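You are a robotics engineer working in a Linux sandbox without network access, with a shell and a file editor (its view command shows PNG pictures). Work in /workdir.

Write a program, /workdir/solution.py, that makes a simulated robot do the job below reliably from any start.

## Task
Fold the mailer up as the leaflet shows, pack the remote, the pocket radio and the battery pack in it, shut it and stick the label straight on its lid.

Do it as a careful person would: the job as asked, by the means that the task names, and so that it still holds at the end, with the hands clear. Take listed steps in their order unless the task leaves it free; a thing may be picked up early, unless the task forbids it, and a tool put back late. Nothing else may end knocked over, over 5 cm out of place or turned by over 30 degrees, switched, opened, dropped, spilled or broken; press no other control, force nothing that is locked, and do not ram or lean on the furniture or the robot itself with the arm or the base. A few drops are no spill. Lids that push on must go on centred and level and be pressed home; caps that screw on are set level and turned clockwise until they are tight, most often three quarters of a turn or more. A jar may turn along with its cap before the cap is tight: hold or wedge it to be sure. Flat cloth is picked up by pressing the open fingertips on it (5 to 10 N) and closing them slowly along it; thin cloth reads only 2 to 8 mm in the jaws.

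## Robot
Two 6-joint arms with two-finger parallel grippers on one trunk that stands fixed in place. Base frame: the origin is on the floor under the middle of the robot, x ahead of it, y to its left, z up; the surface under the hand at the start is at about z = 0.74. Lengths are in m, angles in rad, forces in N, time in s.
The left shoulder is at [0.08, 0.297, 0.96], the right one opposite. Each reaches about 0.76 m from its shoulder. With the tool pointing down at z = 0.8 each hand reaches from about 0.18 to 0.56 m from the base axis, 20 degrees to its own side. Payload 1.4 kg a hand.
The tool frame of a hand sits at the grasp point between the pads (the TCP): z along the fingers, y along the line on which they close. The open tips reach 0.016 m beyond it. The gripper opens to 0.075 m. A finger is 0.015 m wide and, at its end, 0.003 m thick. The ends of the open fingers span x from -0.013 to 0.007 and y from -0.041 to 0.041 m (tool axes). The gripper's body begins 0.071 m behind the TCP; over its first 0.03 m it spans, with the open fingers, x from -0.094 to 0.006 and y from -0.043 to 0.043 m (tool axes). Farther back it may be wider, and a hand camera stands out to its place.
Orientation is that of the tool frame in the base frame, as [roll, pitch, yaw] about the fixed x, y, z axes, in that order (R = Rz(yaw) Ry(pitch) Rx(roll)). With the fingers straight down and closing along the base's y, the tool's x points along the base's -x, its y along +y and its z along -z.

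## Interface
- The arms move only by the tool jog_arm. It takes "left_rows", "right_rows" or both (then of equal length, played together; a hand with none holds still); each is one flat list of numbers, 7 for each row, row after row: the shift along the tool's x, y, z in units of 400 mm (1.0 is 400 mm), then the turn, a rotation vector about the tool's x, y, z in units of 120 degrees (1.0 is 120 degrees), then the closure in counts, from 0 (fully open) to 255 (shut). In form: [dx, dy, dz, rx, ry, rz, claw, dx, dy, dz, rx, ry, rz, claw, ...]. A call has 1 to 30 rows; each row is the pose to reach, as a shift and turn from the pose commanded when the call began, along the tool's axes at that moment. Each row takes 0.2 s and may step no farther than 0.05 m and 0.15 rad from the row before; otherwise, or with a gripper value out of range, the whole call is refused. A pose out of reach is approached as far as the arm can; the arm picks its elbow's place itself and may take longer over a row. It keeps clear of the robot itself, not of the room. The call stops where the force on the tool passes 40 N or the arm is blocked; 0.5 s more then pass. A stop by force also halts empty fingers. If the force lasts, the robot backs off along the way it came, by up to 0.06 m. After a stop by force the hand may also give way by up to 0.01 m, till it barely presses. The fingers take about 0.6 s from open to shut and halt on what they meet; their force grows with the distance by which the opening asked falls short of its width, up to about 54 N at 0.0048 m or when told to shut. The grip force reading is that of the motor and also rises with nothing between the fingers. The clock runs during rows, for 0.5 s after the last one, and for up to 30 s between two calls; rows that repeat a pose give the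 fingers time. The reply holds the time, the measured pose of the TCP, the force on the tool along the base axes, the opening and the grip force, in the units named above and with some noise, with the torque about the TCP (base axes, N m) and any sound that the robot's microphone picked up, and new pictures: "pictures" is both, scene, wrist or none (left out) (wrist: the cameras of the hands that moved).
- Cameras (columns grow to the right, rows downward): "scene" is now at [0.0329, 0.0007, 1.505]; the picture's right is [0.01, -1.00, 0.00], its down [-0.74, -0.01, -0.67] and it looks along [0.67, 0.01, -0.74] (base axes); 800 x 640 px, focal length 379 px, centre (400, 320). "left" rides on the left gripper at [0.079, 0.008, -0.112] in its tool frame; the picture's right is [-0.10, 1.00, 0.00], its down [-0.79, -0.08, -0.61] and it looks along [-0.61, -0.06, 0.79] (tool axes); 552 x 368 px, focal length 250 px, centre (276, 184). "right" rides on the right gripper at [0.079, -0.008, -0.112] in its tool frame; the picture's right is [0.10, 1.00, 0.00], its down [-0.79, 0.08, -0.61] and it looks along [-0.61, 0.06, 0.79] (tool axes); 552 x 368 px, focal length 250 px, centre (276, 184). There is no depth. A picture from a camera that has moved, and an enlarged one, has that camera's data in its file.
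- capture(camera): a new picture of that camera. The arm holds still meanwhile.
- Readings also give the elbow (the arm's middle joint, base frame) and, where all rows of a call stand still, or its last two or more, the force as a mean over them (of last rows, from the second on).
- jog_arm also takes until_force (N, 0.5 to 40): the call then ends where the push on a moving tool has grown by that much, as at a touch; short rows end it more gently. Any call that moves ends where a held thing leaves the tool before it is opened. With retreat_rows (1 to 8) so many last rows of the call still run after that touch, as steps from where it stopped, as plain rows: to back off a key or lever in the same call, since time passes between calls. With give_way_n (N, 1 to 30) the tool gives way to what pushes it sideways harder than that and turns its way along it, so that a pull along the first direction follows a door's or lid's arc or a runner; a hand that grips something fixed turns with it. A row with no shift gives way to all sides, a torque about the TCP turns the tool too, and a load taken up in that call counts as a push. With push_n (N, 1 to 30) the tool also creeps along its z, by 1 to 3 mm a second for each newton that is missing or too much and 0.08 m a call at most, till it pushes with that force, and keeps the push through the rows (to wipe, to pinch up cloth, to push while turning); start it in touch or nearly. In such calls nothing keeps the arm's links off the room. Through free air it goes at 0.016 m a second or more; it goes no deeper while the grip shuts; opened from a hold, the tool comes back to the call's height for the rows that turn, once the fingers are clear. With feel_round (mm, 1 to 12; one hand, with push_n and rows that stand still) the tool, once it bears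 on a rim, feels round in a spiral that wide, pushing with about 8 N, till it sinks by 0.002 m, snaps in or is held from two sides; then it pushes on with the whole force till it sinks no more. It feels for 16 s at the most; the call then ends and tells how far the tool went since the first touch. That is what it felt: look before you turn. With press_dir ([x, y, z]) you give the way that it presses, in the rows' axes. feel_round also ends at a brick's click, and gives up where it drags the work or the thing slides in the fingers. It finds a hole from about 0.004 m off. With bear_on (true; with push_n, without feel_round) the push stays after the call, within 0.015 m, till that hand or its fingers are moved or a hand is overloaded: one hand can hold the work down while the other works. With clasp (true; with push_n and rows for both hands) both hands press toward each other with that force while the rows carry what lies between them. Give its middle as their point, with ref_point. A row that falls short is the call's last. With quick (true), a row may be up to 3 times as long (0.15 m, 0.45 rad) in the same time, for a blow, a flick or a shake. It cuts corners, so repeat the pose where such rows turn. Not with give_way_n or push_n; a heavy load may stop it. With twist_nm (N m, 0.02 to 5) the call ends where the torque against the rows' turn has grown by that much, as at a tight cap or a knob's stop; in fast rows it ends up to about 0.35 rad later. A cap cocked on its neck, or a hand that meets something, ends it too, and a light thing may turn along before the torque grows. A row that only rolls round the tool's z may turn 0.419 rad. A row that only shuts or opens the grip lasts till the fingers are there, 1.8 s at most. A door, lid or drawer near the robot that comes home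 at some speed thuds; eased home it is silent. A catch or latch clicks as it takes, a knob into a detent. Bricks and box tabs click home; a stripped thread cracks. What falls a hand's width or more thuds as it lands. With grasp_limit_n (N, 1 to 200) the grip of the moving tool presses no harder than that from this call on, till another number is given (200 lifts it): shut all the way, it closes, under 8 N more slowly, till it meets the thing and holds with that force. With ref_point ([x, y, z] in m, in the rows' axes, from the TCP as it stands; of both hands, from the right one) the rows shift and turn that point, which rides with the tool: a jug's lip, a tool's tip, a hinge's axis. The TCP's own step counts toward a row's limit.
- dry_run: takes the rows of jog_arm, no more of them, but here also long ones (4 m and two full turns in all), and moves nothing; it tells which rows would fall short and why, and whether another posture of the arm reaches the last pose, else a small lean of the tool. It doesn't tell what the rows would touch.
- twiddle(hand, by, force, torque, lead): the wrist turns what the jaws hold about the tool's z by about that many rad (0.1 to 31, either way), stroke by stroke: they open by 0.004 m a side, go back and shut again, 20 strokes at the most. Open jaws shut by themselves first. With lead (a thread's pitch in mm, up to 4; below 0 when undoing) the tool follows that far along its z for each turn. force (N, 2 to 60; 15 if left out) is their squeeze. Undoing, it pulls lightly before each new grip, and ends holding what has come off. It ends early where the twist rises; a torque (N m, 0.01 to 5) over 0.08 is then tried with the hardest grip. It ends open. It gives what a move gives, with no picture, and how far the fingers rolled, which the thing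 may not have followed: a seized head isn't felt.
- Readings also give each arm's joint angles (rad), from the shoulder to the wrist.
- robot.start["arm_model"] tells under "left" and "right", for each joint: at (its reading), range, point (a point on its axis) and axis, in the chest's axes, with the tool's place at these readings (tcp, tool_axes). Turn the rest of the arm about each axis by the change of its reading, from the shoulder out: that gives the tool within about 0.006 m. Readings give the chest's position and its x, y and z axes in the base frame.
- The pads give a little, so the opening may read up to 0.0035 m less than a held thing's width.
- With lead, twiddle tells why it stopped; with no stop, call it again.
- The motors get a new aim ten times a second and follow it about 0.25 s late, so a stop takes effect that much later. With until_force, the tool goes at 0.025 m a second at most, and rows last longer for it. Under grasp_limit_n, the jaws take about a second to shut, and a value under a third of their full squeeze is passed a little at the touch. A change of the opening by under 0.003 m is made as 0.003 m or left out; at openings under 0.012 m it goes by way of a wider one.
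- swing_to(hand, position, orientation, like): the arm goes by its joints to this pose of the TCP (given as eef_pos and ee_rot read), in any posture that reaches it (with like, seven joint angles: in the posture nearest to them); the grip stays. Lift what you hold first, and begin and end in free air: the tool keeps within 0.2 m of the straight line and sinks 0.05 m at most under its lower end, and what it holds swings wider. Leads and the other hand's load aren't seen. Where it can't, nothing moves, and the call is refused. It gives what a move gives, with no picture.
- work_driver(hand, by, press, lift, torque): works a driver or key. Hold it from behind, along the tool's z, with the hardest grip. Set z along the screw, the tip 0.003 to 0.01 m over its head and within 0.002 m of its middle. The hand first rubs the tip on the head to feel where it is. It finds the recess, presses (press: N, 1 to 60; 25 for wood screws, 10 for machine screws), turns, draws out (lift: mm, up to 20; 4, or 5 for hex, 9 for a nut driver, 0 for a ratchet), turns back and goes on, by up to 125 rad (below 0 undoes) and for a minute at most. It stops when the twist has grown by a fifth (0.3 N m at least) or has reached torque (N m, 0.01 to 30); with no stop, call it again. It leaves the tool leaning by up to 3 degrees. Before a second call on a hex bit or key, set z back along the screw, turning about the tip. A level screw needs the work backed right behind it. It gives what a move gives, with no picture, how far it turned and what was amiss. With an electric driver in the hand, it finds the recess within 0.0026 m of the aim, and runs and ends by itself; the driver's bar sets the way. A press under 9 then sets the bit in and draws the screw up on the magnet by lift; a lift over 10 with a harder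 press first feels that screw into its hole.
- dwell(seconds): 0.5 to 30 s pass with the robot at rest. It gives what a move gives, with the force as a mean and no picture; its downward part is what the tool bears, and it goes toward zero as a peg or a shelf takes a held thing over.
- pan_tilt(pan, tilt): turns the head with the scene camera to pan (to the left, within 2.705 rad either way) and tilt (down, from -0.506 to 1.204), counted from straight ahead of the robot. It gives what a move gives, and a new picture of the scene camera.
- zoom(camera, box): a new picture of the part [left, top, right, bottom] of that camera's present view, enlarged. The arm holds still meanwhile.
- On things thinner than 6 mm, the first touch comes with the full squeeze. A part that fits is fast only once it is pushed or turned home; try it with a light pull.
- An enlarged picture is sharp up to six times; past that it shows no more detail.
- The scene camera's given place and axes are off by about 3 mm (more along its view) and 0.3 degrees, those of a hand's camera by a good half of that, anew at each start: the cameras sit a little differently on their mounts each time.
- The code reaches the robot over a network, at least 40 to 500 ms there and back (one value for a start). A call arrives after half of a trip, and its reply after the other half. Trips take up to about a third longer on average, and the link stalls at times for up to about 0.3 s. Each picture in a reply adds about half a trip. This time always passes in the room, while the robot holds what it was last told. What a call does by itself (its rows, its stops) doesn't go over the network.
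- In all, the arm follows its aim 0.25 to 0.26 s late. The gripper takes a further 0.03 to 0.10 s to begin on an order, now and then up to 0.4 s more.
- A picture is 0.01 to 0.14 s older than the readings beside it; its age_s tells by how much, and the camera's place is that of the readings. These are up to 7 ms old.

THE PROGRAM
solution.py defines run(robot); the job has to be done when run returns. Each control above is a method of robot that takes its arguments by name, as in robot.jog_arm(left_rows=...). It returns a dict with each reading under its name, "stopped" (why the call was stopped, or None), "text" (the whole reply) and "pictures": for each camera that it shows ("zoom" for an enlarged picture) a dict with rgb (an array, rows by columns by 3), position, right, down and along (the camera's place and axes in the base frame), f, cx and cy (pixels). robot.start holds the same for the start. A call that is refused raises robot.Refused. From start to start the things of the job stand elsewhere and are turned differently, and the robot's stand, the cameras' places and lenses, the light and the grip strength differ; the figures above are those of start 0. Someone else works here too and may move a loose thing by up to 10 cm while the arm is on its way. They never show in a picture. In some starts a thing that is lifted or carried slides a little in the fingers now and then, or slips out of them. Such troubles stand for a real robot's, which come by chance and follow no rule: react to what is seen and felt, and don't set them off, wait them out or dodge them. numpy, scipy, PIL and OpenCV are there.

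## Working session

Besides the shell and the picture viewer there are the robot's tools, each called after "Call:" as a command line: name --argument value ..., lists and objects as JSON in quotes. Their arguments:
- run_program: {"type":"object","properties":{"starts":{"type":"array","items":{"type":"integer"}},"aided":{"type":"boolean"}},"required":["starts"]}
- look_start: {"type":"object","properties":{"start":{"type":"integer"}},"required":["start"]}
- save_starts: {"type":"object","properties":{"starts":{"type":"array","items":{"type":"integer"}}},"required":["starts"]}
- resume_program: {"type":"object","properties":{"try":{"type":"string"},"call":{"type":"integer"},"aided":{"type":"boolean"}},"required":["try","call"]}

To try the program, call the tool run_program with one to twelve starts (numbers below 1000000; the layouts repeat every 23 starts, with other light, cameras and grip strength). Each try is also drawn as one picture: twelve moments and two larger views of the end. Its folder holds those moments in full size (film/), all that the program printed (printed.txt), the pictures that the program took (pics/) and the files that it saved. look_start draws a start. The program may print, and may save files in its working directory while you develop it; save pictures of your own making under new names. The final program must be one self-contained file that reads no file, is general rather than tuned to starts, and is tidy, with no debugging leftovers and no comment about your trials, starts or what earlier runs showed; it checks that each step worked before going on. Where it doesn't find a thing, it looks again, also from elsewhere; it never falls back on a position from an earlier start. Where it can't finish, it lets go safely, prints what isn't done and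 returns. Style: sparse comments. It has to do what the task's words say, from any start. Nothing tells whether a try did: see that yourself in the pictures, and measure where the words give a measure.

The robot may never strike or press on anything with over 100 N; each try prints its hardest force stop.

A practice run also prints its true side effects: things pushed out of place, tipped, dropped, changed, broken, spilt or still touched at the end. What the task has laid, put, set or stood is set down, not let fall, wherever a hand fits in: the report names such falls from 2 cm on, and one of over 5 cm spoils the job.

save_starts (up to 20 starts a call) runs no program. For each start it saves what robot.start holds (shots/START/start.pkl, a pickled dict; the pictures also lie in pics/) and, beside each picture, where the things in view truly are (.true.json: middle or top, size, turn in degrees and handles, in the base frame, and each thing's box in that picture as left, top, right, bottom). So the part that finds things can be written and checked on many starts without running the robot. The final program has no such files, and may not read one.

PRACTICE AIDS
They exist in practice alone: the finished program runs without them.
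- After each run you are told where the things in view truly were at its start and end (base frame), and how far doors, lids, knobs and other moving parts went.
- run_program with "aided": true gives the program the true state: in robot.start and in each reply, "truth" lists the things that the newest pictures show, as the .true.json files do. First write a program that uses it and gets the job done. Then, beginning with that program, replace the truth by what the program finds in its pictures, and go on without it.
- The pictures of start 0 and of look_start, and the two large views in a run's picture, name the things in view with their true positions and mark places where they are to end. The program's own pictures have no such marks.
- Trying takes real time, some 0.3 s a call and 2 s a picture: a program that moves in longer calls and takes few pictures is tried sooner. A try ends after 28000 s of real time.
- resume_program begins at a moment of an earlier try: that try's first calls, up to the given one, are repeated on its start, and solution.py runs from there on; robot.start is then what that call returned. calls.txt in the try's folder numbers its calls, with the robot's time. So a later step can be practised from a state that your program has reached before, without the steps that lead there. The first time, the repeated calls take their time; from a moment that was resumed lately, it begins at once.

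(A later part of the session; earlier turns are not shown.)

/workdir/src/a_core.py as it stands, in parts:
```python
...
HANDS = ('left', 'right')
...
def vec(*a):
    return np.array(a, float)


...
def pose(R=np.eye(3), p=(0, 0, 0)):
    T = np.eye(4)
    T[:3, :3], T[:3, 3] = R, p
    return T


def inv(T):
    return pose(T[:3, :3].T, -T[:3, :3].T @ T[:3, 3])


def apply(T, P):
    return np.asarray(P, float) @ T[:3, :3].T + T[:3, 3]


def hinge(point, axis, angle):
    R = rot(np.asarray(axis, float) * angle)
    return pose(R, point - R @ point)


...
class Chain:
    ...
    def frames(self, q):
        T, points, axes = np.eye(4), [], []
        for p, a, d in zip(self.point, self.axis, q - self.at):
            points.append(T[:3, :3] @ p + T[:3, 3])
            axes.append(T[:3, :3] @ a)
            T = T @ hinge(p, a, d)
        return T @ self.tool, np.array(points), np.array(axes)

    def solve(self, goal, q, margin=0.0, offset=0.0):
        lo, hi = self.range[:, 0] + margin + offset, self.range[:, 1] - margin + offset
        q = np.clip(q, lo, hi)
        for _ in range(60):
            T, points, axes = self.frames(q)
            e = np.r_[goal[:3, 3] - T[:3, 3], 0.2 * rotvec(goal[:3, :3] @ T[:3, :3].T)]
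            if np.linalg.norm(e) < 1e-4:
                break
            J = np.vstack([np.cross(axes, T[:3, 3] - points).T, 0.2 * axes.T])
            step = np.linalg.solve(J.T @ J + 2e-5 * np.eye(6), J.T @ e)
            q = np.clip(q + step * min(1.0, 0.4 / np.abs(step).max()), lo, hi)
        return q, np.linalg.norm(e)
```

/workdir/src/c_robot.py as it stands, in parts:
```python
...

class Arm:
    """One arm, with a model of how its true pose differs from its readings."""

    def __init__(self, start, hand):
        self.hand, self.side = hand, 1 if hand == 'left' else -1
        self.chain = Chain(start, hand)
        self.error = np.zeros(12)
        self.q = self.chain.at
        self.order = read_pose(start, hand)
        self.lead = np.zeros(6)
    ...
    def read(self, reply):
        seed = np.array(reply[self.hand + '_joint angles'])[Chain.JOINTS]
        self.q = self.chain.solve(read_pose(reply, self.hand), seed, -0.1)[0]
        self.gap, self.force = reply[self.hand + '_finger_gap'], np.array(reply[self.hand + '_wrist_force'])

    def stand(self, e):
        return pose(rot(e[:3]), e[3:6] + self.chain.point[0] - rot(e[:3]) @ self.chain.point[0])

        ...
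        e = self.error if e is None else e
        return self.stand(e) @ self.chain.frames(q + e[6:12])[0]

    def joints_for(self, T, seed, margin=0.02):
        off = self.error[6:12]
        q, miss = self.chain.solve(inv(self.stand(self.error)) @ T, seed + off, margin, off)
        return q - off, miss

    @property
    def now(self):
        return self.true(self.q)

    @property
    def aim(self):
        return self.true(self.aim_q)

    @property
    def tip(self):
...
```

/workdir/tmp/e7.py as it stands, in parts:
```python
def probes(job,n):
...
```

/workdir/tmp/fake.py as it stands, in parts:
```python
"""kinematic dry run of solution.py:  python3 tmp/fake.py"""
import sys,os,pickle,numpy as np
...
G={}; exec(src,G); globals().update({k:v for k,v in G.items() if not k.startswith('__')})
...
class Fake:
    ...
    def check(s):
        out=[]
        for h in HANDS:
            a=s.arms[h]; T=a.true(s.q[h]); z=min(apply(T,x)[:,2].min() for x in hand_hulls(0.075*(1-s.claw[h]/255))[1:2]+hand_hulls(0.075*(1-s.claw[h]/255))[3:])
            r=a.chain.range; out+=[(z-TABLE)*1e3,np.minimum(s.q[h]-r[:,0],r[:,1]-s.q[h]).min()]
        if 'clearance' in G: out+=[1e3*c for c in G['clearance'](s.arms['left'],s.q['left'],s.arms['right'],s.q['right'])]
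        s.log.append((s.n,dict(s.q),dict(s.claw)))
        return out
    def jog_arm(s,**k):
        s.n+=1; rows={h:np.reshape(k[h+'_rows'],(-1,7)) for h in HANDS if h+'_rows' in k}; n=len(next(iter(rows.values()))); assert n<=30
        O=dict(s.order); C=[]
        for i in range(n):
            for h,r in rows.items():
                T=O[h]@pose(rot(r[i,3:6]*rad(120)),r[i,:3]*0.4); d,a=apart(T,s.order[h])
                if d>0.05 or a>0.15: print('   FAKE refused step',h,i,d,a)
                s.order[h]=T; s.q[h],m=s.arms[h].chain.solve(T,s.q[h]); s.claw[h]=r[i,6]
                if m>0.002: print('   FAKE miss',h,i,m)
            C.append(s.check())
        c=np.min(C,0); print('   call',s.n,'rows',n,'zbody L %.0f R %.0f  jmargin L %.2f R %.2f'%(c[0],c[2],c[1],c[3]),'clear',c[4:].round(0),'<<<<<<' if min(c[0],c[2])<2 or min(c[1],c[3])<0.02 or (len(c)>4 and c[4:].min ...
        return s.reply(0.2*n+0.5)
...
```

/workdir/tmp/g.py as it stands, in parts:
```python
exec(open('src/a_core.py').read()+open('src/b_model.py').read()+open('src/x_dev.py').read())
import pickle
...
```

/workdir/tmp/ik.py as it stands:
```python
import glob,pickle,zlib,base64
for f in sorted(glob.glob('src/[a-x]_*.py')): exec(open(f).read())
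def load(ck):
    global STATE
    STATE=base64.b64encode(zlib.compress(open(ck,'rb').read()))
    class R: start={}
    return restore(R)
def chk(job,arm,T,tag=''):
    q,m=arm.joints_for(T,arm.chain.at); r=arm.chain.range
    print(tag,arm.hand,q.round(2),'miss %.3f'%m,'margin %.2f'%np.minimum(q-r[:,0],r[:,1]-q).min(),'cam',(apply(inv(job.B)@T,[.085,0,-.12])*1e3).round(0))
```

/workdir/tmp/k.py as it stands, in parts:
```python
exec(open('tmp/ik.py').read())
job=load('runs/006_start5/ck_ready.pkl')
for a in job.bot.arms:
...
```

Call:
resume_program --try "006_start5" --call 21 --aided true

```text
start 5: the program ran to its end; ended at 166 s after 331 calls; force stops 2, the hardest at 40 N; side effects: none; picture: runs/009_start5/film.png
truly, at the start (base frame, m): mailer middle [0.365, -0.052, 0.741], turned -82.0 degrees; remote middle [0.586, 0.256, 0.748], turned 99.0 degrees; mailer inside top [0.369, -0.051, 0.743], turned -82.0 degrees; pocket radio middle [0.322, 0.414, 0.749], turned 83.0 degrees; battery pack middle [0.488, 0.218, 0.748], turned -44.0 degrees; label middle [0.594, -0.294, 0.815], turned -107.0 degrees; mailer front wall middle [0.27, -0.065, 0.741], turned to 0.0 degrees (shut 90.0, open 0.0); mailer right front ear middle [0.289, -0.192, 0.741], turned to -0.0 degrees (shut 90.0, open 0.0); mailer right outer wall middle [0.384, -0.186, 0.741], turned to 0.0 degrees (shut 90.0, open 0.0); mailer back wall middle [0.461, -0.038, 0.741], turned to -0.0 degrees (shut 90.0, open 0.0); mailer right wall top middle [0.389, -0.222, 0.741], turned to 0.0 degrees (shut 90.0, open 0.0); mailer left front ear middle [0.253, 0.062, 0.741], turned to -0.0 degrees (shut 90.0, open 0.0); mailer left outer wall middle [0.346, 0.083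, 0.741], turned to 0.0 degrees (shut 90.0, open 0.0); mailer right back ear middle [0.477, -0.166, 0.741], turned to 0.0 degrees (shut 90.0, open 0.0); mailer right inner wall middle [0.394, -0.257, 0.741], turned to 0.0 degrees (shut 90.0, open 0.0); mailer left wall top middle [0.341, 0.119, 0.741], turned to 0.0 degrees (shut 90.0, open 0.0)
truly, at the end (base frame, m): mailer middle [0.37, -0.066, 0.742], turned -80.0 degrees; remote middle [0.586, 0.256, 0.748], turned 99.0 degrees; mailer inside top [0.374, -0.065, 0.743], turned -80.0 degrees; pocket radio middle [0.322, 0.414, 0.749], turned 83.0 degrees; battery pack middle [0.488, 0.218, 0.748], turned -44.0 degrees; label middle [0.594, -0.294, 0.815], turned -107.0 degrees; mailer left inner wall middle [0.335, 0.139, 0.742], turned to 0.0 degrees (shut 90.0, open 0.0); mailer left wall top middle [0.341, 0.104, 0.742], turned to -0.0 degrees (shut 90.0, open 0.0); mailer right outer wall middle [0.393, -0.2, 0.742], turned to 0.0 degrees (shut 90.0, open 0.0); mailer front wall middle [0.275, -0.082, 0.742], turned to 0.0 degrees (shut 90.0, open 0.0); mailer back wall middle [0.465, -0.049, 0.742], turned to -0.0 degrees (shut 90.0, open 0.0); mailer left outer wall middle [0.347, 0.068, 0.742], turned to 0.0 degrees (shut 90.0, open 0.0); mailer right front ear middle [0.298, -0.209, 0.742], turned to 0.1 degrees (shut 90.0, open 0.0); mailer right wall top middle [0.399, -0.235, 0.742], turned to -0.0 degrees (shut 90.0, open 0.0); mailer right back ear middle [0.485, -0.176, 0.742], turned to 0.0 degrees (shut 90.0, open 0.0); mailer left back ear middle [0.442, 0.077, 0.742], turned to 0.0 degrees (shut 90.0, open 0.0)
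truly, parts that move: mailer front wall turns from 90 (shut) to 0 (open) degrees: 0 at the start, 0 to 0 on the way, 0 at the end; mailer right front ear turns from 90 (shut) to 0 (open) degrees: -0 at the start, -0 to 0.1 on the way, 0.1 at the end; mailer right outer wall turns from 90 (shut) to 0 (open) degrees: 0 at the start, 0 to 0 on the way, 0 at the end; mailer back wall turns from 90 (shut) to 0 (open) degrees: -0 at the start, -0 to -0 on the way, -0 at the end; mailer right wall top turns from 90 (shut) to 0 (open) degrees: 0 at the start, 0 to 0 on the way, -0 at the end; mailer left front ear turns from 90 (shut) to 0 (open) degrees: -0 at the start, -0 to -0 on the way, -0 at the end; mailer left outer wall turns from 90 (shut) to 0 (open) degrees: 0 at the start, 0 to 0.3 on the way, 0 at the end; mailer right back ear turns from 90 (shut) to 0 (open) degrees: 0 at the start, 0 to 0 on the way, 0 at the end
, 0.742], -80.0, 0) {'right front ear': 0.1}
SNAP 0 tilt58 shut up
   TRUE ([0.37, -0.066, 0.742], -80.0, 0) {'right front ear': 0.1}
off l [-265.8    1.7   25.9] aim [-265.   -0.   30.] F [-3.  -1.9  3.3] ([0.37, -0.066, 0.742], -80.0, 0) {'right front ear': 0.1}
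tilt62 open
down l [-238.2   -1.4   35.9] aim [-236.9   -0.    32. ] F [-2.2  1.9  6.7] ([0.37, -0.066, 0.742], -80.0, 0) {'right front ear': 0.1}
touch l [-229.5    3.4   35.7] aim [-219.9   -0.    32. ] F [-1.4  7.9  6.4] ([0.37, -0.066, 0.742], -80.0, 0) {'right front ear': 0.1}
  ! 38 jog_arm ['stopped in row 2 (left hand): the force on the tool passed its limit at 40 N (the readings are from after the stop); the commanded pose is now the measured one']
push l [-224.2    4.6   35.9] aim [-224.2    4.6   35.9] F [ 0.4  0.2 -0.2] ([0.37, -0.066, 0.742], -80.0, 0) {'right front ear': 0.1}
4 l [-207.1   -1.6   37.1] aim [-206.9   -0.1   38. ] F [0.8 0.  0.8] ([0.37, -0.066, 0.742], -80.0, 0) {'right front ear': 0.1}
12 l [-202.2   -0.2   46. ] aim [-203.9   -0.    46. ] F [ 0.8  0.4 -1.1] ([0.37, -0.066, 0.742], -80.0, 0) {'right front ear': 0.1}
25 l [-196.    -0.6   58.6] aim [-196.9   -0.1   59. ] F [ 4.   2.3 -3.2] ([0.37, -0.066, 0.742], -80.0, 0) {'right front ear': 0.1}
SNAP 1 tilt62 open up
   TRUE ([0.37, -0.066, 0.742], -80.0, 0) {'right front ear': 0.1}
off l [-246.7    1.2   62.5] aim [-246.9   -0.    64. ] F [-3.6 -2.8  1.7] ([0.37, -0.066, 0.742], -80.0, 0) {'right front ear': 0.1}
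pad
down l [-218.5   -2.1   12.1] aim [-218.4   -0.     9.9] F [0.2 0.5 4.4] ([0.37, -0.066, 0.742], -80.0, 0) {'right front ear': 0.1}
touch l [-211.9   -1.5   10.5] aim [-201.4   -0.1    9.9] F [-2.7  3.7  3.8] ([0.37, -0.066, 0.742], -80.0, 0) {'right front ear': 0.1}
push l [-198.9   -0.7   10.8] aim [-189.4   -0.1    9.9] F [-5.   2.3  2.4] ([0.37, -0.066, 0.742], -80.0, 0) {'right front ear': 0.1}
4 l [-191.1    2.4   14.3] aim [-188.4   -0.1   15.9] F [ 1.2  0.1 -2.6] ([0.37, -0.066, 0.742], -80.0, 0) {'right front ear': 0.1}
12 l [-188.     2.6   22.9] aim [-185.4   -0.    23.9] F [-4.2  1.9 -0.7] ([0.37, -0.066, 0.742], -80.0, 0) {'right front ear': 0.1}
25 l [-180.9    2.2   35.4] aim [-178.4   -0.1   36.9] F [ 1.   0.6 -0.3] ([0.37, -0.066, 0.742], -80.0, 0) {'right front ear': 0.1}
SNAP 2 pad up
   TRUE ([0.37, -0.066, 0.742], -80.0, 0) {'right front ear': 0.1}
off l [-228.3    0.9   42.4] aim [-228.4   -0.    41.9] F [ 5.1 -2.  -2. ] ([0.37, -0.066, 0.742], -80.0, 0) {'right front ear': 0.1}
```

```bash
cd /workdir; head -c 5000 runs/009_start5/printed.txt
```

```text
left hand would fall short: row 24, 25, 26, 27, 28 (row 24: the arm would meet the other arm; short by 0.013 m and 0.0 rad; another posture of the arm reaches the last pose)
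left hand would fall short: row 6, 7, 8, 9, 10, 11, 12, 13, 14, 15, 16, 17, 18, 19, 20, 21, 22, 23, 24, 25, 26, 27, 28 (row 6: the arm would meet the other arm; short by 0.014 m and 0.0 rad; no clear posture reaches the last pose from here)
every row is in reach
right hand would fall short: row 22, 23, 24, 25, 26, 27, 28 (row 22: the arm would meet the robot's body; short by 0.006 m and 0.0 rad; no clear posture reaches the last pose from here)
hold r [48.5 -1.5  5.5] aim [ 50.  -0. -12.] F [-5.  -5.2 15.9] ([0.366, -0.05, 0.741], -82.0, 0) {}
tilt58 shut
down l [-254.2    1.2    2.1] aim [-255.   -0.   -2.] F [-1.4  0.6  3.8] ([0.366, -0.049, 0.741], -82.0, 0) {}
  ! 28 jog_arm ['stopped in row 3 (left hand): the force on the tool passed its limit at 40 N (the readings are from after the stop); the commanded pose is now the measured one']
touch l [-239.6    1.6    6.1] aim [-239.6    1.6    6.1] F [0.2 1.2 0.4] ([0.367, -0.052, 0.742], -82.0, 0) {'left inner wall': 0.7, 'left wall top': 0.7, 'right front ear': 0.1, 'left outer wall': 0.3}
push l [-235.1    2.1    2.9] aim [-226.   -0.   -2.] F [0.1 9.  6.3] ([0.368, -0.056, 0.742], -81.0, 0) {'left inner wall': 0.7, 'left wall top': 0.7, 'right front ear': 0.1}
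4 l [-224.5   -3.8    3.3] aim [-225.    -0.1    4. ] F [ 3.8  2.5 -3.7] ([0.37, -0.065, 0.741], -80.0, 0) {'right front ear': 0.1}
12 l [-221.5   -3.     9.9] aim [-222.   -0.   12.] F [ 1.2  2.  -4.3] ([0.37, -0.066, 0.742], -80.0, 0) {'right front ear': 0.1}
25 l [-215.2   -2.    21.6] aim [-215.    -0.1   25. ] F [ 2.1  1.6 -2.6] ([0.37, -0.066, 0.742], -80.0, 0) {'right front ear': 0.1}
SNAP 0 tilt58 shut up
   TRUE ([0.37, -0.066, 0.742], -80.0, 0) {'right front ear': 0.1}
off l [-265.8    1.7   25.9] aim [-265.   -0.   30.] F [-3.  -1.9  3.3] ([0.37, -0.066, 0.742], -80.0, 0) {'right front ear': 0.1}
tilt62 open
down l [-238.2   -1.4   35.9] aim [-236.9   -0.    32. ] F [-2.2  1.9  6.7] ([0.37, -0.066, 0.742], -80.0, 0) {'right front ear': 0.1}
touch l [-229.5    3.4   35.7] aim [-219.9   -0.    32. ] F [-1.4  7.9  6.4] ([0.37, -0.066, 0.742], -80.0, 0) {'right front ear': 0.1}
  ! 38 jog_arm ['stopped in row 2 (left hand): the force on the tool passed its limit at 40 N (the readings are from after the stop); the commanded pose is now the measured one']
push l [-224.2    4.6   35.9] aim [-224.2    4.6   35.9] F [ 0.4  0.2 -0.2] ([0.37, -0.066, 0.742], -80.0, 0) {'right front ear': 0.1}
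4 l [-207.1   -1.6   37.1] aim [-206.9   -0.1   38. ] F [0.8 0.  0.8] ([0.37, -0.066, 0.742], -80.0, 0) {'right front ear': 0.1}
12 l [-202.2   -0.2   46. ] aim [-203.9   -0.    46. ] F [ 0.8  0.4 -1.1] ([0.37, -0.066, 0.742], -80.0, 0) {'right front ear': 0.1}
25 l [-196.    -0.6   58.6] aim [-196.9   -0.1   59. ] F [ 4.   2.3 -3.2] ([0.37, -0.066, 0.742], -80.0, 0) {'right front ear': 0.1}
SNAP 1 tilt62 open up
   TRUE ([0.37, -0.066, 0.742], -80.0, 0) {'right front ear': 0.1}
off l [-246.7    1.2   62.5] aim [-246.9   -0.    64. ] F [-3.6 -2.8  1.7] ([0.37, -0.066, 0.742], -80.0, 0) {'right front ear': 0.1}
pad
down l [-218.5   -2.1   12.1] aim [-218.4   -0.     9.9] F [0.2 0.5 4.4] ([0.37, -0.066, 0.742], -80.0, 0) {'right front ear': 0.1}
touch l [-211.9   -1.5   10.5] aim [-201.4   -0.1    9.9] F [-2.7  3.7  3.8] ([0.37, -0.066, 0.742], -80.0, 0) {'right front ear': 0.1}
push l [-198.9   -0.7   10.8] aim [-189.4   -0.1    9.9] F [-5.   2.3  2.4] ([0.37, -0.066, 0.742], -80.0, 0) {'right front ear': 0.1}
4 l [-191.1    2.4   14.3] aim [-188.4   -0.1   15.9] F [ 1.2  0.1 -2.6] ([0.37, -0.066, 0.742], -80.0, 0) {'right front ear': 0.1}
12 l [-188.     2.6   22.9] aim [-185.4   -0.    23.9] F [-4.2  1.9 -0.7] ([0.37, -0.066, 0.742], -80.0, 0) {'right front ear': 0.1}
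25 l [-180.9    2.2   35.4] aim [-178.4   -0.1   36.9] F [ 1.   0.6 -0.3] ([0.37, -0.066, 0.742], -80.0, 0) {'right front ear': 0.1}
SNAP 2 pad up
   TRUE ([0.37, -0.066, 0.742], -80.0, 0) {'right front ear': 0.1}
off l [-228.3    0.9   42.4] aim [-228.4   -0.    41.9] F [ 5.1 -2.  -2. ] ([0.37, -0.066, 0.742], -80.0, 0) {'right front ear': 0.1}
```

View /workdir/runs/009_start5/sheet.png

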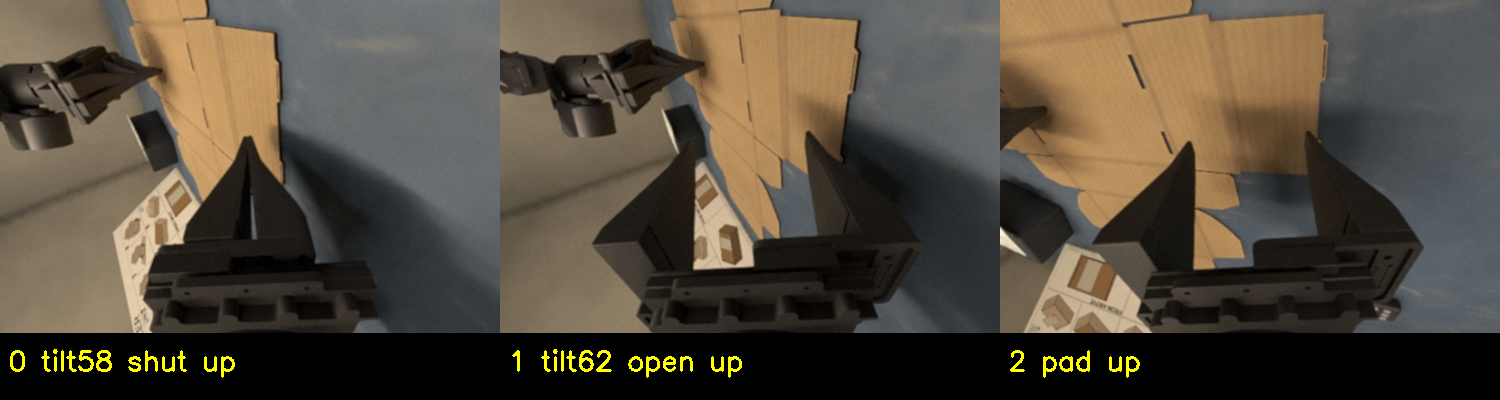

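```bash
cd /workdir && cat > tmp/fitc.py <<'E'
exec(open('tmp/ik.py').read())
import re,collections
job=load('runs/006_start5/ck_ready.pkl'); L,R=job.bot.arms
log=pickle.load(open('runs/009_start5/probes.pkl','rb'))
print(collections.Counter((b,re.sub(r'[\d.]+','#',re.sub(r'row [\d, ]+','row',t))[:150]) for b,q,t in log))
pairs=[];bodies=[];free=[]
for b,Q,t in log:
    m=re.search(r'\(row (\d+): the arm would meet (the other arm|the robot.s body); short by ([\d.]+) m and ([\d.]+) rad',t)
    if not m: continue
    k=int(m[1])-5; s=float(m[3])
    if k<1 or float(m[4])>0.002: continue
    step=0.01 if b else 0.014
    f=1-min(1,s/step)
    q={h:v[k-1]+(v[k]-v[k-1])*f for h,v in Q.items()}
    if not all(np.isfinite(v).all() for v in q.values()): continue
    if b and 'body' in m[2]: bodies.append((q,s))
    if not b and 'other' in m[2] and t.startswith('left') and 'right hand' not in t: pairs.append((q,s))
print(len(pairs),len(bodies)); print(np.unique([s for q,s in pairs],return_counts=True)); print(np.unique([s for q,s in bodies],return_counts=True))
pickle.dump((pairs,bodies),open('tmp/bounds.pkl','wb'))
d=[np.linalg.norm(L.chain.frames(q['left'])[0][:3,3]-R.chain.frames(q['right'])[0][:3,3]) for q,s in pairs]
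print(np.percentile(d,[0,10,50,90,100]))
E
python3 tmp/fitc.py
```

```text
Counter({(False, 'left hand would fall short: row(row: the arm would meet the other arm; short by # m and # rad; another posture of the arm reaches the last pose)'): 53, (False, 'left hand would fall short: row(row: the arm would meet the other arm; short by # m and # rad; no clear posture reaches the last pose from here; it do'): 44, (True, "left hand would fall short: row(row: the arm would meet the robot's body; short by # m and # rad; no clear posture reaches the last pose from here)"): 44, (False, 'every row is in reach'): 30, (True, "right hand would fall short: row(row: the arm would meet the robot's body; short by # m and # rad; no clear posture reaches the last pose from here)"): 28, (False, 'left hand would fall short: row(row: joint # at its end (# is at the shoulder); short by # m and # rad; no clear posture reaches the last pose from he'): 23, (False, 'left hand would fall short: row(row: the arm would meet the other arm; short by # m and # rad; no clear posture reaches the last pose from here)'): 17, (False, "left hand would fall short: row(row: the arm can't take that pose from this posture; short by # m and # rad; no clear posture reaches the last pose fr"): 17, (False, "left hand would fall short: row(row: the arm would meet the robot's body; short by # m and # rad; another posture of the arm reaches the last pose)"): 10, (False, "left hand would fall short: row(row: the arm would meet the robot's body; short by # m and # rad; no clear posture reaches the last pose from here; it"): 10, (False, 'left hand would fall short: row(row: the arm is stretched; short by # m and # rad; no clear posture reaches the last pose from here; it does with the '): 8, (True, 'left hand would fall short: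 row(row: joint # at its end (# is at the shoulder); short by # m and # rad; no clear posture reaches the last pose from he'): 3, (False, "left hand would fall short: row(row: the arm would meet the robot's body; short by # m and # rad; no clear posture reaches the last pose from here)"): 3, (False, 'left hand would fall short: row(row: the arm is stretched; short by # m and # rad; no clear posture reaches the last pose from here)'): 3, (False, 'left hand would fall short: row(row: joint # at its end (# is at the shoulder); short by # m and # rad; another posture of the arm reaches the last po'): 2, (False, 'right hand would fall short: row(row: joint # at its end (# is at the shoulder); short by # m and # rad; another posture of the arm reaches the last p'): 2, (False, "right hand would fall short: row(row: the arm would meet the robot's body; short by # m and # rad; another posture of the arm reaches the last pose)"): 2, (False, "left hand would fall short: row(row: the arm would meet the robot's body; short by # m and # rad; another posture of the arm reaches the last pose)\nri"): 1})
106 70
(array([0.003, 0.004, 0.005, 0.006, 0.007, 0.008, 0.009, 0.01 , 0.011, 0.012, 0.013, 0.014, 0.015, 0.016, 0.017]), array([ 5,  9,  9,  8,  3,  7,  6,  2,  7,  5,  9, 15,  7,  6,  8]))
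(array([0.004, 0.005, 0.006, 0.007, 0.008, 0.009, 0.01 , 0.011, 0.012, 0.013]), array([15,  9,  6,  5,  7,  9,  4,  5,  6,  4]))
[0.0091 0.0427 0.1119 0.2168 0.2557]
```

```bash
cd /workdir && sed -i 's/f=1-min(1,s\/step)/f=1-s\/step/' tmp/fitc.py && python3 tmp/fitc.py | tail -1 && cat > tmp/fitc2.py <<'E'
exec(open('tmp/ik.py').read())
job=load('runs/006_start5/ck_ready.pkl'); L,R=job.bot.arms
pairs,bodies=pickle.load(open('tmp/bounds.pkl','rb'))
# link frames: origin on joint, axes of the reference posture
q0=np.array([0,0,np.pi/2,0,np.pi/2,0])
def links(c,q):
    T=np.eye(4); out=[]
    for p,a,d in zip(c.point,c.axis,q-c.at):
        T=T@hinge(p,a,d); out.append(T)
    return out
def rel(c,q):
    A,B=links(c,q),links(c,q0); off=pose(p=(0,0.3*np.sign(c.point[0][1]),0))
    return np.array([a@inv(b)@off for a,b in zip(A,B)])
# (link, x, |y|, z, r) at the reference posture, mm; tool origin (565,0,1240), tool z=+x, tool x=-z
def H(x,y,z,r): return (5,565+z,y,1240-x,r)
S=[(2,80,0,1224,55),(2,130,0,1275,40),(2,180,0,1284,35),(2,230,0,1284,35),(2,280,0,1284,35),(2,325,15,1284,40),(3,360,0,1315,30),(3,399,0,1335,40),(4,410,0,1284,42),(5,450,0,1284,38),
   H(-75,28,-83,24),H(-44,28,-83,24),H(-12,28,-83,24),H(-55,8,-55,18),H(-15,8,-55,20),H(-25,0,-25,16),H(-5,0,-22,14),H(0,0,6,10),H(20,0,-122,14),H(50,0,-122,14),H(86,0,-120,26)]
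S=np.array(S,float); lk=S[:,0].astype(int); X0=S[:,1:].copy(); sym=X0[:,1]>0
def balls(F,X):
    Y=np.vstack([X,X[sym]*[1,-1,1,1]])/1000; l=np.r_[lk,lk[sym]]
    return np.einsum('nkij,kj->nki',F[:,l,:3,:3],Y[:,:3])+F[:,l,:3,3],Y[:,3]
FL=np.array([rel(L.chain,q['left']) for q,s in pairs]); FR=np.array([rel(R.chain,q['right']) for q,s in pairs])
FB=np.array([rel((L if 'left' in q else R).chain,next(iter(q.values()))) for q,s in bodies])
def gaps(X):
    A,r=balls(FL,X); B,_=balls(FR,X)
    D=np.linalg.norm(A[:,:,None]-B[:,None],axis=-1)-r[:,None]-r[None]
    return D.reshape(len(D),-1).min(1)*1e3
def bg(X,b):
    A,r=balls(FB,X)
    d=np.stack([A[...,0]-b[0],abs(A[...,2]-b[1])-b[2]],-1)
    return (np.linalg.norm(np.maximum(d,0),axis=-1)+np.minimum(d.max(-1),0)-r).min(1)*1e3
g=gaps(X0); print(np.percentile(g,[0,10,50,90,100]))
def f(x):
    X=X0+x[:X0.size].reshape(-1,4)*np.c_[np.ones(len(X0)),sym,np.ones((len(X0),2))]; b=x[X0.size:]
    return np.r_[(gaps(X)-b[3])/3,(bg(X,b))/3,x[:X0.size]/7,(b[:3]-[.15,.85,.02])/.2]
fit=least_squares(f,np.r_[np.zeros(X0.size),.17,.85,.02,5],loss='soft_l1',x_scale=np.r_[np.ones(X0.size),.001,.001,.001,1])
x=fit.x; X=X0+x[:X0.size].reshape(-1,4); print(np.c_[lk,X].round().astype(int).tolist()); print(x[X0.size:])
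print(np.percentile(gaps(X),[0,5,25,50,75,95,100])); print(np.percentile(bg(X,x[X0.size:]),[0,5,25,50,75,95,100]))
A,r=balls(FB,X); i=(A[...,0]-r).argmin(1)
E
python3 tmp/fitc2.py
```

```text
[0.0091 0.0427 0.1119 0.2168 0.2587]Traceback (most recent call last):
  File "/workdir/tmp/fitc2.py", line 32, in <module>
    g=gaps(X0); print(np.percentile(g,[0,10,50,90,100]))
  File "/workdir/tmp/fitc2.py", line 25, in gaps
    A,r=balls(FL,X); B,_=balls(FR,X)
        ~~~~~^^^^^^
  File "/workdir/tmp/fitc2.py", line 21, in balls
    return np.einsum('nkij,kj->nki',F[:,l,:3,:3],Y[:,:3])+F[:,l,:3,3],Y[:,3]
           ~~~~~~~~~~~~~~~~~~~~~~~~~~~~~~~~~~~~~~~~~~~~~~^~~~~~~~~~~~
ValueError: operands could not be broadcast together with shapes (106,27,3) (27,106,3) 
```

```bash
cd /workdir && sed -i "s/return np.einsum('nkij,kj->nki',F\[:,l,:3,:3\],Y\[:,:3\])+F\[:,l,:3,3\],Y\[:,3\]/F=F[:,l]; return np.einsum('nkij,kj->nki',F[...,:3,:3],Y[:,:3])+F[...,:3,3],Y[:,3]/" tmp/fitc2.py && python3 tmp/fitc2.py
```

```text
[-52.1107 -30.5929 -12.6664   8.9527  20.3752]
[[2, 80, 0, 1224, 55], [2, 130, 0, 1275, 40], [2, 180, 0, 1284, 35], [2, 230, 0, 1284, 35], [2, 280, 0, 1284, 35], [2, 323, 9, 1277, 44], [3, 360, 0, 1315, 30], [3, 397, 0, 1352, 42], [4, 408, 0, 1292, 39], [5, 448, 0, 1280, 15], [5, 496, 38, 1331, 15], [5, 487, 42, 1268, 17], [5, 520, 43, 1252, 17], [5, 516, 8, 1288, 6], [5, 509, 5, 1255, 17], [5, 550, 0, 1265, 16], [5, 553, 0, 1238, 18], [5, 570, 0, 1166, -1], [5, 447, 0, 1221, 19], [5, 433, 0, 1170, 15], [5, 454, 0, 1152, 12]]
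[  0.1725   0.8437   0.0186 -11.3605]
[-20.5025 -17.2764 -14.1917 -11.4124  -9.1275  -2.9593   7.6248]
[-20.0833 -10.7076  -3.6922  -0.4949   2.9438  13.4365  21.3073]
```

```bash
cd /workdir && cat >> tmp/fitc2.py <<'E'
A,r=balls(FL,X0); B,_=balls(FR,X0)
D=(np.linalg.norm(A[:,:,None]-B[:,None],axis=-1)-r[:,None]-r[None])*1e3
idx=np.r_[np.arange(len(X0)),np.nonzero(sym)[0]]
import collections; by=collections.defaultdict(list)
for d in D:
    i,j=np.unravel_index(d.argmin(),d.shape); by[tuple(sorted((idx[i],idx[j])))].append(int(d.min()))
for k in sorted(by): print(tuple(map(int,k)),by[k])
A,r=balls(FB,X0)
out=[]
for a in A:
    ok=(a[:,2]-r<0.87); i=np.where(ok,a[:,0]-r,9).argmin(); out.append((int(idx[i]),int((a[i,0]-r[i])*1e3),int(a[i,2]*1e3)))
print(sorted(out))
E
python3 tmp/fitc2.py | tail -n +6
```

```text
(5, 7) [2, 5, 6, 11, 4, 12, 7]
(7, 7) [4, 2, 9, 14, 7, 6, 16, 8, 14, 4]
(7, 8) [2, 5]
(7, 10) [3, 14, -8, -4, 20, 8, -5, -6]
(7, 11) [2]
(7, 12) [-3]
(7, 20) [-20, -20, -2, -25, -7, 0, 8, -7, 4, 0, -17, -27]
(8, 10) [-12]
(8, 20) [-21, -31, -9, -13, -16, -24, -26, -29, -30, -28, -17]
(9, 10) [-28]
(9, 20) [-18, -52, -28, -23, -17, -20, -43, -26, -35, -30]
(10, 10) [-10, 0, -29, -7, -3, -42, 12, -14, -2]
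(10, 11) [-30, -4]
(10, 12) [-33, -26, -12, -6, -29, -14, -22, 2, -21]
(10, 13) [-30, -7]
(10, 14) [-14]
(10, 15) [14]
(10, 18) [5]
(10, 19) [-24]
(10, 20) [-4, 2, -19, -17, -9]
(11, 12) [-32]
(11, 13) [-34]
(11, 19) [-21]
(12, 13) [-18, -29]
(12, 20) [-32, -12]
(13, 14) [-29]
(14, 20) [-35]
(15, 20) [-17]
(16, 17) [-14]
[(8, 117, 901), (8, 135, 900), (8, 140, 880), (8, 145, 823), (8, 172, 905), (10, 161, 867), (10, 171, 891), (10, 172, 892), (10, 173, 817), (10, 174, 839), (10, 177, 865), (10, 178, 868), (10, 180, 847), (11, 167, 891), (11, 168, 890), (11, 178, 893), (12, 167, 886), (12, 168, 889), (12, 169, 864), (12, 169, 885), (12, 173, 852), (12, 175, 863), (12, 177, 831), (12, 178, 841), (12, 178, 876), (12, 181, 881), (12, 185, 840), (12, 185, 868), (12, 185, 879), (12, 200, 892), (13, 168, 886), (13, 185, 883), (14, 187, 883), (14, 190, 870), (14, 192, 880), (14, 195, 869), (15, 189, 879), (15, 202, 877), (16, 176, 868), (16, 179, 867), (16, 192, 881), (16, 194, 871), (16, 194, 873), (16, 196, 864), (16, 213, 857), (17, 160, 795), (17, 169, 868), (17, 174, 865), (17, 182, 850), (17, 190, 850), (17, 192, 834), (17, 193, 845), (17, 211, 853), (17, 236, 868), (20, 86, 893), (20, 117, 881), (20, 138, 881), (20, 141, 893), (20, 145, 854), (20, 147, 784), (20, 147, 874), (20, 151, 857), (20, 152, 815), (20, 152, 823), (20, 152, 847), (20, 153, 825), (20, 155, 865), (20, 156, 819), (20, 160, 831), (20, 162, 877)]
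```

```bash
cd /workdir && python3 - <<'E'
s=open('tmp/fitc2.py').read()
a=s.index("   H(-75,28"); b=s.index("S=np.array(S,float)")
s=s[:a]+"   H(-82,35,-80,15),H(-55,35,-80,15),H(-28,35,-80,15),H(-3,35,-80,15),H(-80,0,-80,15),H(-3,0,-80,15),H(-62,8,-55,13),H(-35,8,-50,13),H(-5,8,-50,13),H(-25,0,-22,12),H(-2,0,-22,11),H(0,0,6,9),H(10,0,-122,10),H(45,0,-122,5),H(80,0,-120,5)]\n"+s[b:]
s=s.replace("(gaps(X)-b[3])/3,(bg(X,b))/3,x[:X0.size]/7,(b[:3]-[.15,.85,.02])/.2","gaps(X)/1.5,(bg(X,b))/1.5,x[:X0.size]/8,(b[:3]-[.17,.85,.02])/.2")
s=s[:s.index("A,r=balls(FL,X0); B")]
s+="print([(int(a[0]),int(a[2]),int(b)) for a,b in zip(balls(FB,X)[0][np.arange(len(i)),i]*1e3,bg(X,x[X0.size:]))])"
open('tmp/fitc3.py','w').write(s)
E
python3 tmp/fitc3.py
```

```text
[-33.5524 -17.6819  -2.0792  14.0139  32.4535]
[[2, 80, 0, 1224, 55], [2, 130, 0, 1275, 40], [2, 180, 0, 1284, 35], [2, 230, 0, 1284, 35], [2, 280, 0, 1284, 35], [2, 342, 0, 1273, 45], [3, 366, 0, 1313, 33], [3, 399, 0, 1354, 34], [4, 405, 0, 1283, 31], [5, 428, 0, 1288, 25], [5, 495, 41, 1333, 10], [5, 480, 42, 1296, 7], [5, 500, 56, 1273, 6], [5, 506, 53, 1233, 3], [5, 483, 0, 1318, 2], [5, 483, 0, 1246, 8], [5, 518, 33, 1294, 10], [5, 513, 6, 1272, 1], [5, 545, 33, 1227, 5], [5, 548, 0, 1265, 5], [5, 542, 0, 1237, 10], [5, 577, 0, 1250, 6], [5, 443, 0, 1233, 6], [5, 450, 0, 1198, 11], [5, 450, 0, 1147, 8]]
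[0.1699 0.8417 0.0284 5.    ]
[-10.9011  -5.9329  -1.5871   0.0092   1.634    6.3965  14.1554]
[-15.1692  -7.7456  -2.3203  -0.0555   1.5792  13.6909  28.412 ]
[(166, 1204, 4), (91, 1222, 0), (175, 816, -2), (102, 1213, -11), (138, 1180, 2), (124, 1112, -13), (70, 1223, -3), (42, 1220, 0), (101, 1222, -1), (26, 1215, 0), (148, 1210, 4), (-46, 1181, 16), (91, 1222, 1), (45, 1218, 0), (95, 1223, 1), (104, 1222, 4), (-34, 1195, -2), (105, 1221, -3), (133, 1215, 2), (144, 1204, -2), (131, 1218, -1), (63, 1223, -1), (179, 1198, 0), (136, 1198, 7), (105, 1221, 27), (88, 1217, -4), (106, 1179, -7), (126, 1218, 0), (150, 1196, 0), (133, 1204, 0), (188, 1196, 0), (86, 1223, 3), (137, 1215, 0), (22, 1216, 0), (94, 1199, 7), (160, 1210, 0), (68, 1223, 0), (115, 1220, 0), (185, 1188, -2), (93, 1222, -7), (188, 1144, -15), (22, 1216, 13), (187, 1176, 14), (108, 1212, -4), (-32, 1192, 0), (60, 1223, 28), (-16, 1205, 0), (129, 1218, -2), (92, 1220, -6), (121, 1207, 0), (164, 871, -6), (161, 1201, 4), (24, 1215, 2), (7, 1213, 0), (51, 1222, 0), (149, 1198, 0), (94, 1219, 0), (133, 1217, 3), (14, 1212, 0), (126, 1208, -3), (88, 1219, 0), (36, 1219, 2), (109, 1216, 1), (116, 1218, -1), (122, 1211, 1), (192, 1196, -7), (27, 1217, 0), (118, 1218, 0), (170, 1183, 0), (43, 1220, -6)]
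```

```bash
cd /workdir && python3 - <<'E'
s=open('src/a_core.py').read()
s=s.replace("""    def solve(self, goal""","""    def links(self, q):
        T, out = np.eye(4), []
        for p, a, d in zip(self.point, self.axis, q - self.at):
            T = T @ hinge(p, a, d)
            out.append(T)
        return np.array(out)

    def solve(self, goal""")
open('src/a_core.py','w').write(s)
s=open('src/c_robot.py').read()
s=s.replace("""class Arm:
""","""# Balls that cover an arm stretched ahead: link, x, z, radius (mm).
STRETCHED = vec(0, 0, np.pi / 2, 0, np.pi / 2, 0)
ARM_BALLS = np.array([(2, 80, 1224, 55), (2, 135, 1275, 40), (2, 190, 1284, 36), (2, 245, 1284, 36), (2, 295, 1284, 38),
                      (2, 338, 1277, 47), (3, 366, 1313, 35), (3, 399, 1345, 42), (4, 408, 1284, 36), (5, 445, 1284, 32)])


def hand_balls(gap):
    h, out = 500 * gap, [(x, 0, -120, r) for x, r in ((5, 13), (30, 12), (55, 12), (86, 22))]
    for s in (-1, 1):
        out += [(x, s * 30, -81, 19) for x in (-82, -57, -32, -7)]
        out += [(x, s * (h + y), z, r) for x, y, z, r in ((-68, 14, -60, 14), (-38, 12, -50, 14), (-4, 12, -50, 13), (-45, 7, -33, 9),
                                                          (-24, 4, -14, 8), (0, 5, -22, 9), (-8, 2, 0, 7), (1, 1, 10, 6))]
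    return np.array(out) / 1000


def gap_between(A, B):
    return (np.linalg.norm(A[:, None, :3] - B[:, :3], axis=2) - A[:, None, 3] - B[:, 3]).min()


def gap_to_body(A):
    d = np.c_[A[:, 0] - 0.175, A[:, 2] - 0.872]
    return (np.linalg.norm(np.maximum(d, 0), axis=1) + np.minimum(d.max(1), 0) - A[:, 3]).min()


class Arm:
""")
s=s.replace("""    @property
    def now(self):""","""    def balls(self, q, gap):
        \"\"\"Middles and radii of balls that cover the arm and hand.\"\"\"
        q = q + self.error[6:]
        links = self.stand(self.error) @ self.chain.links(q)
        home = self.chain.links(STRETCHED)
        arm = [(*apply(links[k] @ inv(home[k]), vec(x, 300 * self.side, z) / 1000), r / 1000) for k, x, z, r in ARM_BALLS]
        hand = hand_balls(gap)
        return np.vstack([arm, np.c_[apply(links[5] @ self.chain.tool, hand[:, :3]), hand[:, 3]]])

    @property
    def now(self):""")
open('src/c_robot.py','w').write(s)
s=open('tmp/fake.py').read()
s=s.replace("""        if 'clearance' in G: out+=[1e3*c for c in G['clearance'](s.arms['left'],s.q['left'],s.arms['right'],s.q['right'])]
""","""        A,B=(s.arms[h].balls(s.q[h],0.075*(1-s.claw[h]/255)) for h in HANDS); out+=[1e3*gap_between(A,B),1e3*min(gap_to_body(A),gap_to_body(B))]
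""").replace("print('   call',s.n,'rows'","bad=min(c[0],c[2])<2 or min(c[1],c[3])<0.02 or c[4:].min()<8\n        if bad or '-v' in sys.argv: print('   call',s.n,'rows'").replace("'<<<<<<' if min(c[0],c[2])<2 or min(c[1],c[3])<0.02 or (len(c)>4 and c[4:].min()<3) else ''","'<<<<<<' if bad else ''")
open('tmp/fake.py','w').write(s)
E
cat > tmp/t5.py <<'E'
exec(open('tmp/ik.py').read())
job=load('runs/006_start5/ck_ready.pkl'); L,R=job.bot.arms
L.error*=0;R.error*=0
pairs,bodies=pickle.load(open('tmp/bounds.pkl','rb'))
for gap in (0,0.075):
  print(np.percentile([1e3*gap_between(L.balls(q['left'],gap),R.balls(q['right'],gap)) for q,s in pairs],[0,5,25,50,75,95,100]))
  print(np.percentile([1e3*gap_to_body((L if 'left' in q else R).balls(next(iter(q.values())),gap)) for q,s in bodies],[0,5,25,50,75,95,100]))
E
python3 tmp/t5.py
```

```text
[-38.7642 -26.4096 -17.9956 -11.5225  -4.9895   1.9091  11.5119]
[-25.4687 -22.3169 -10.358    2.0918  11.3218  22.9618  37.5361]
[-38.7642 -27.3594 -18.9167 -12.4251  -5.9762   0.6315   9.0949]
[-25.4687 -22.5947 -14.4786 -10.7153  -8.2486   3.0852  29.2737]
```

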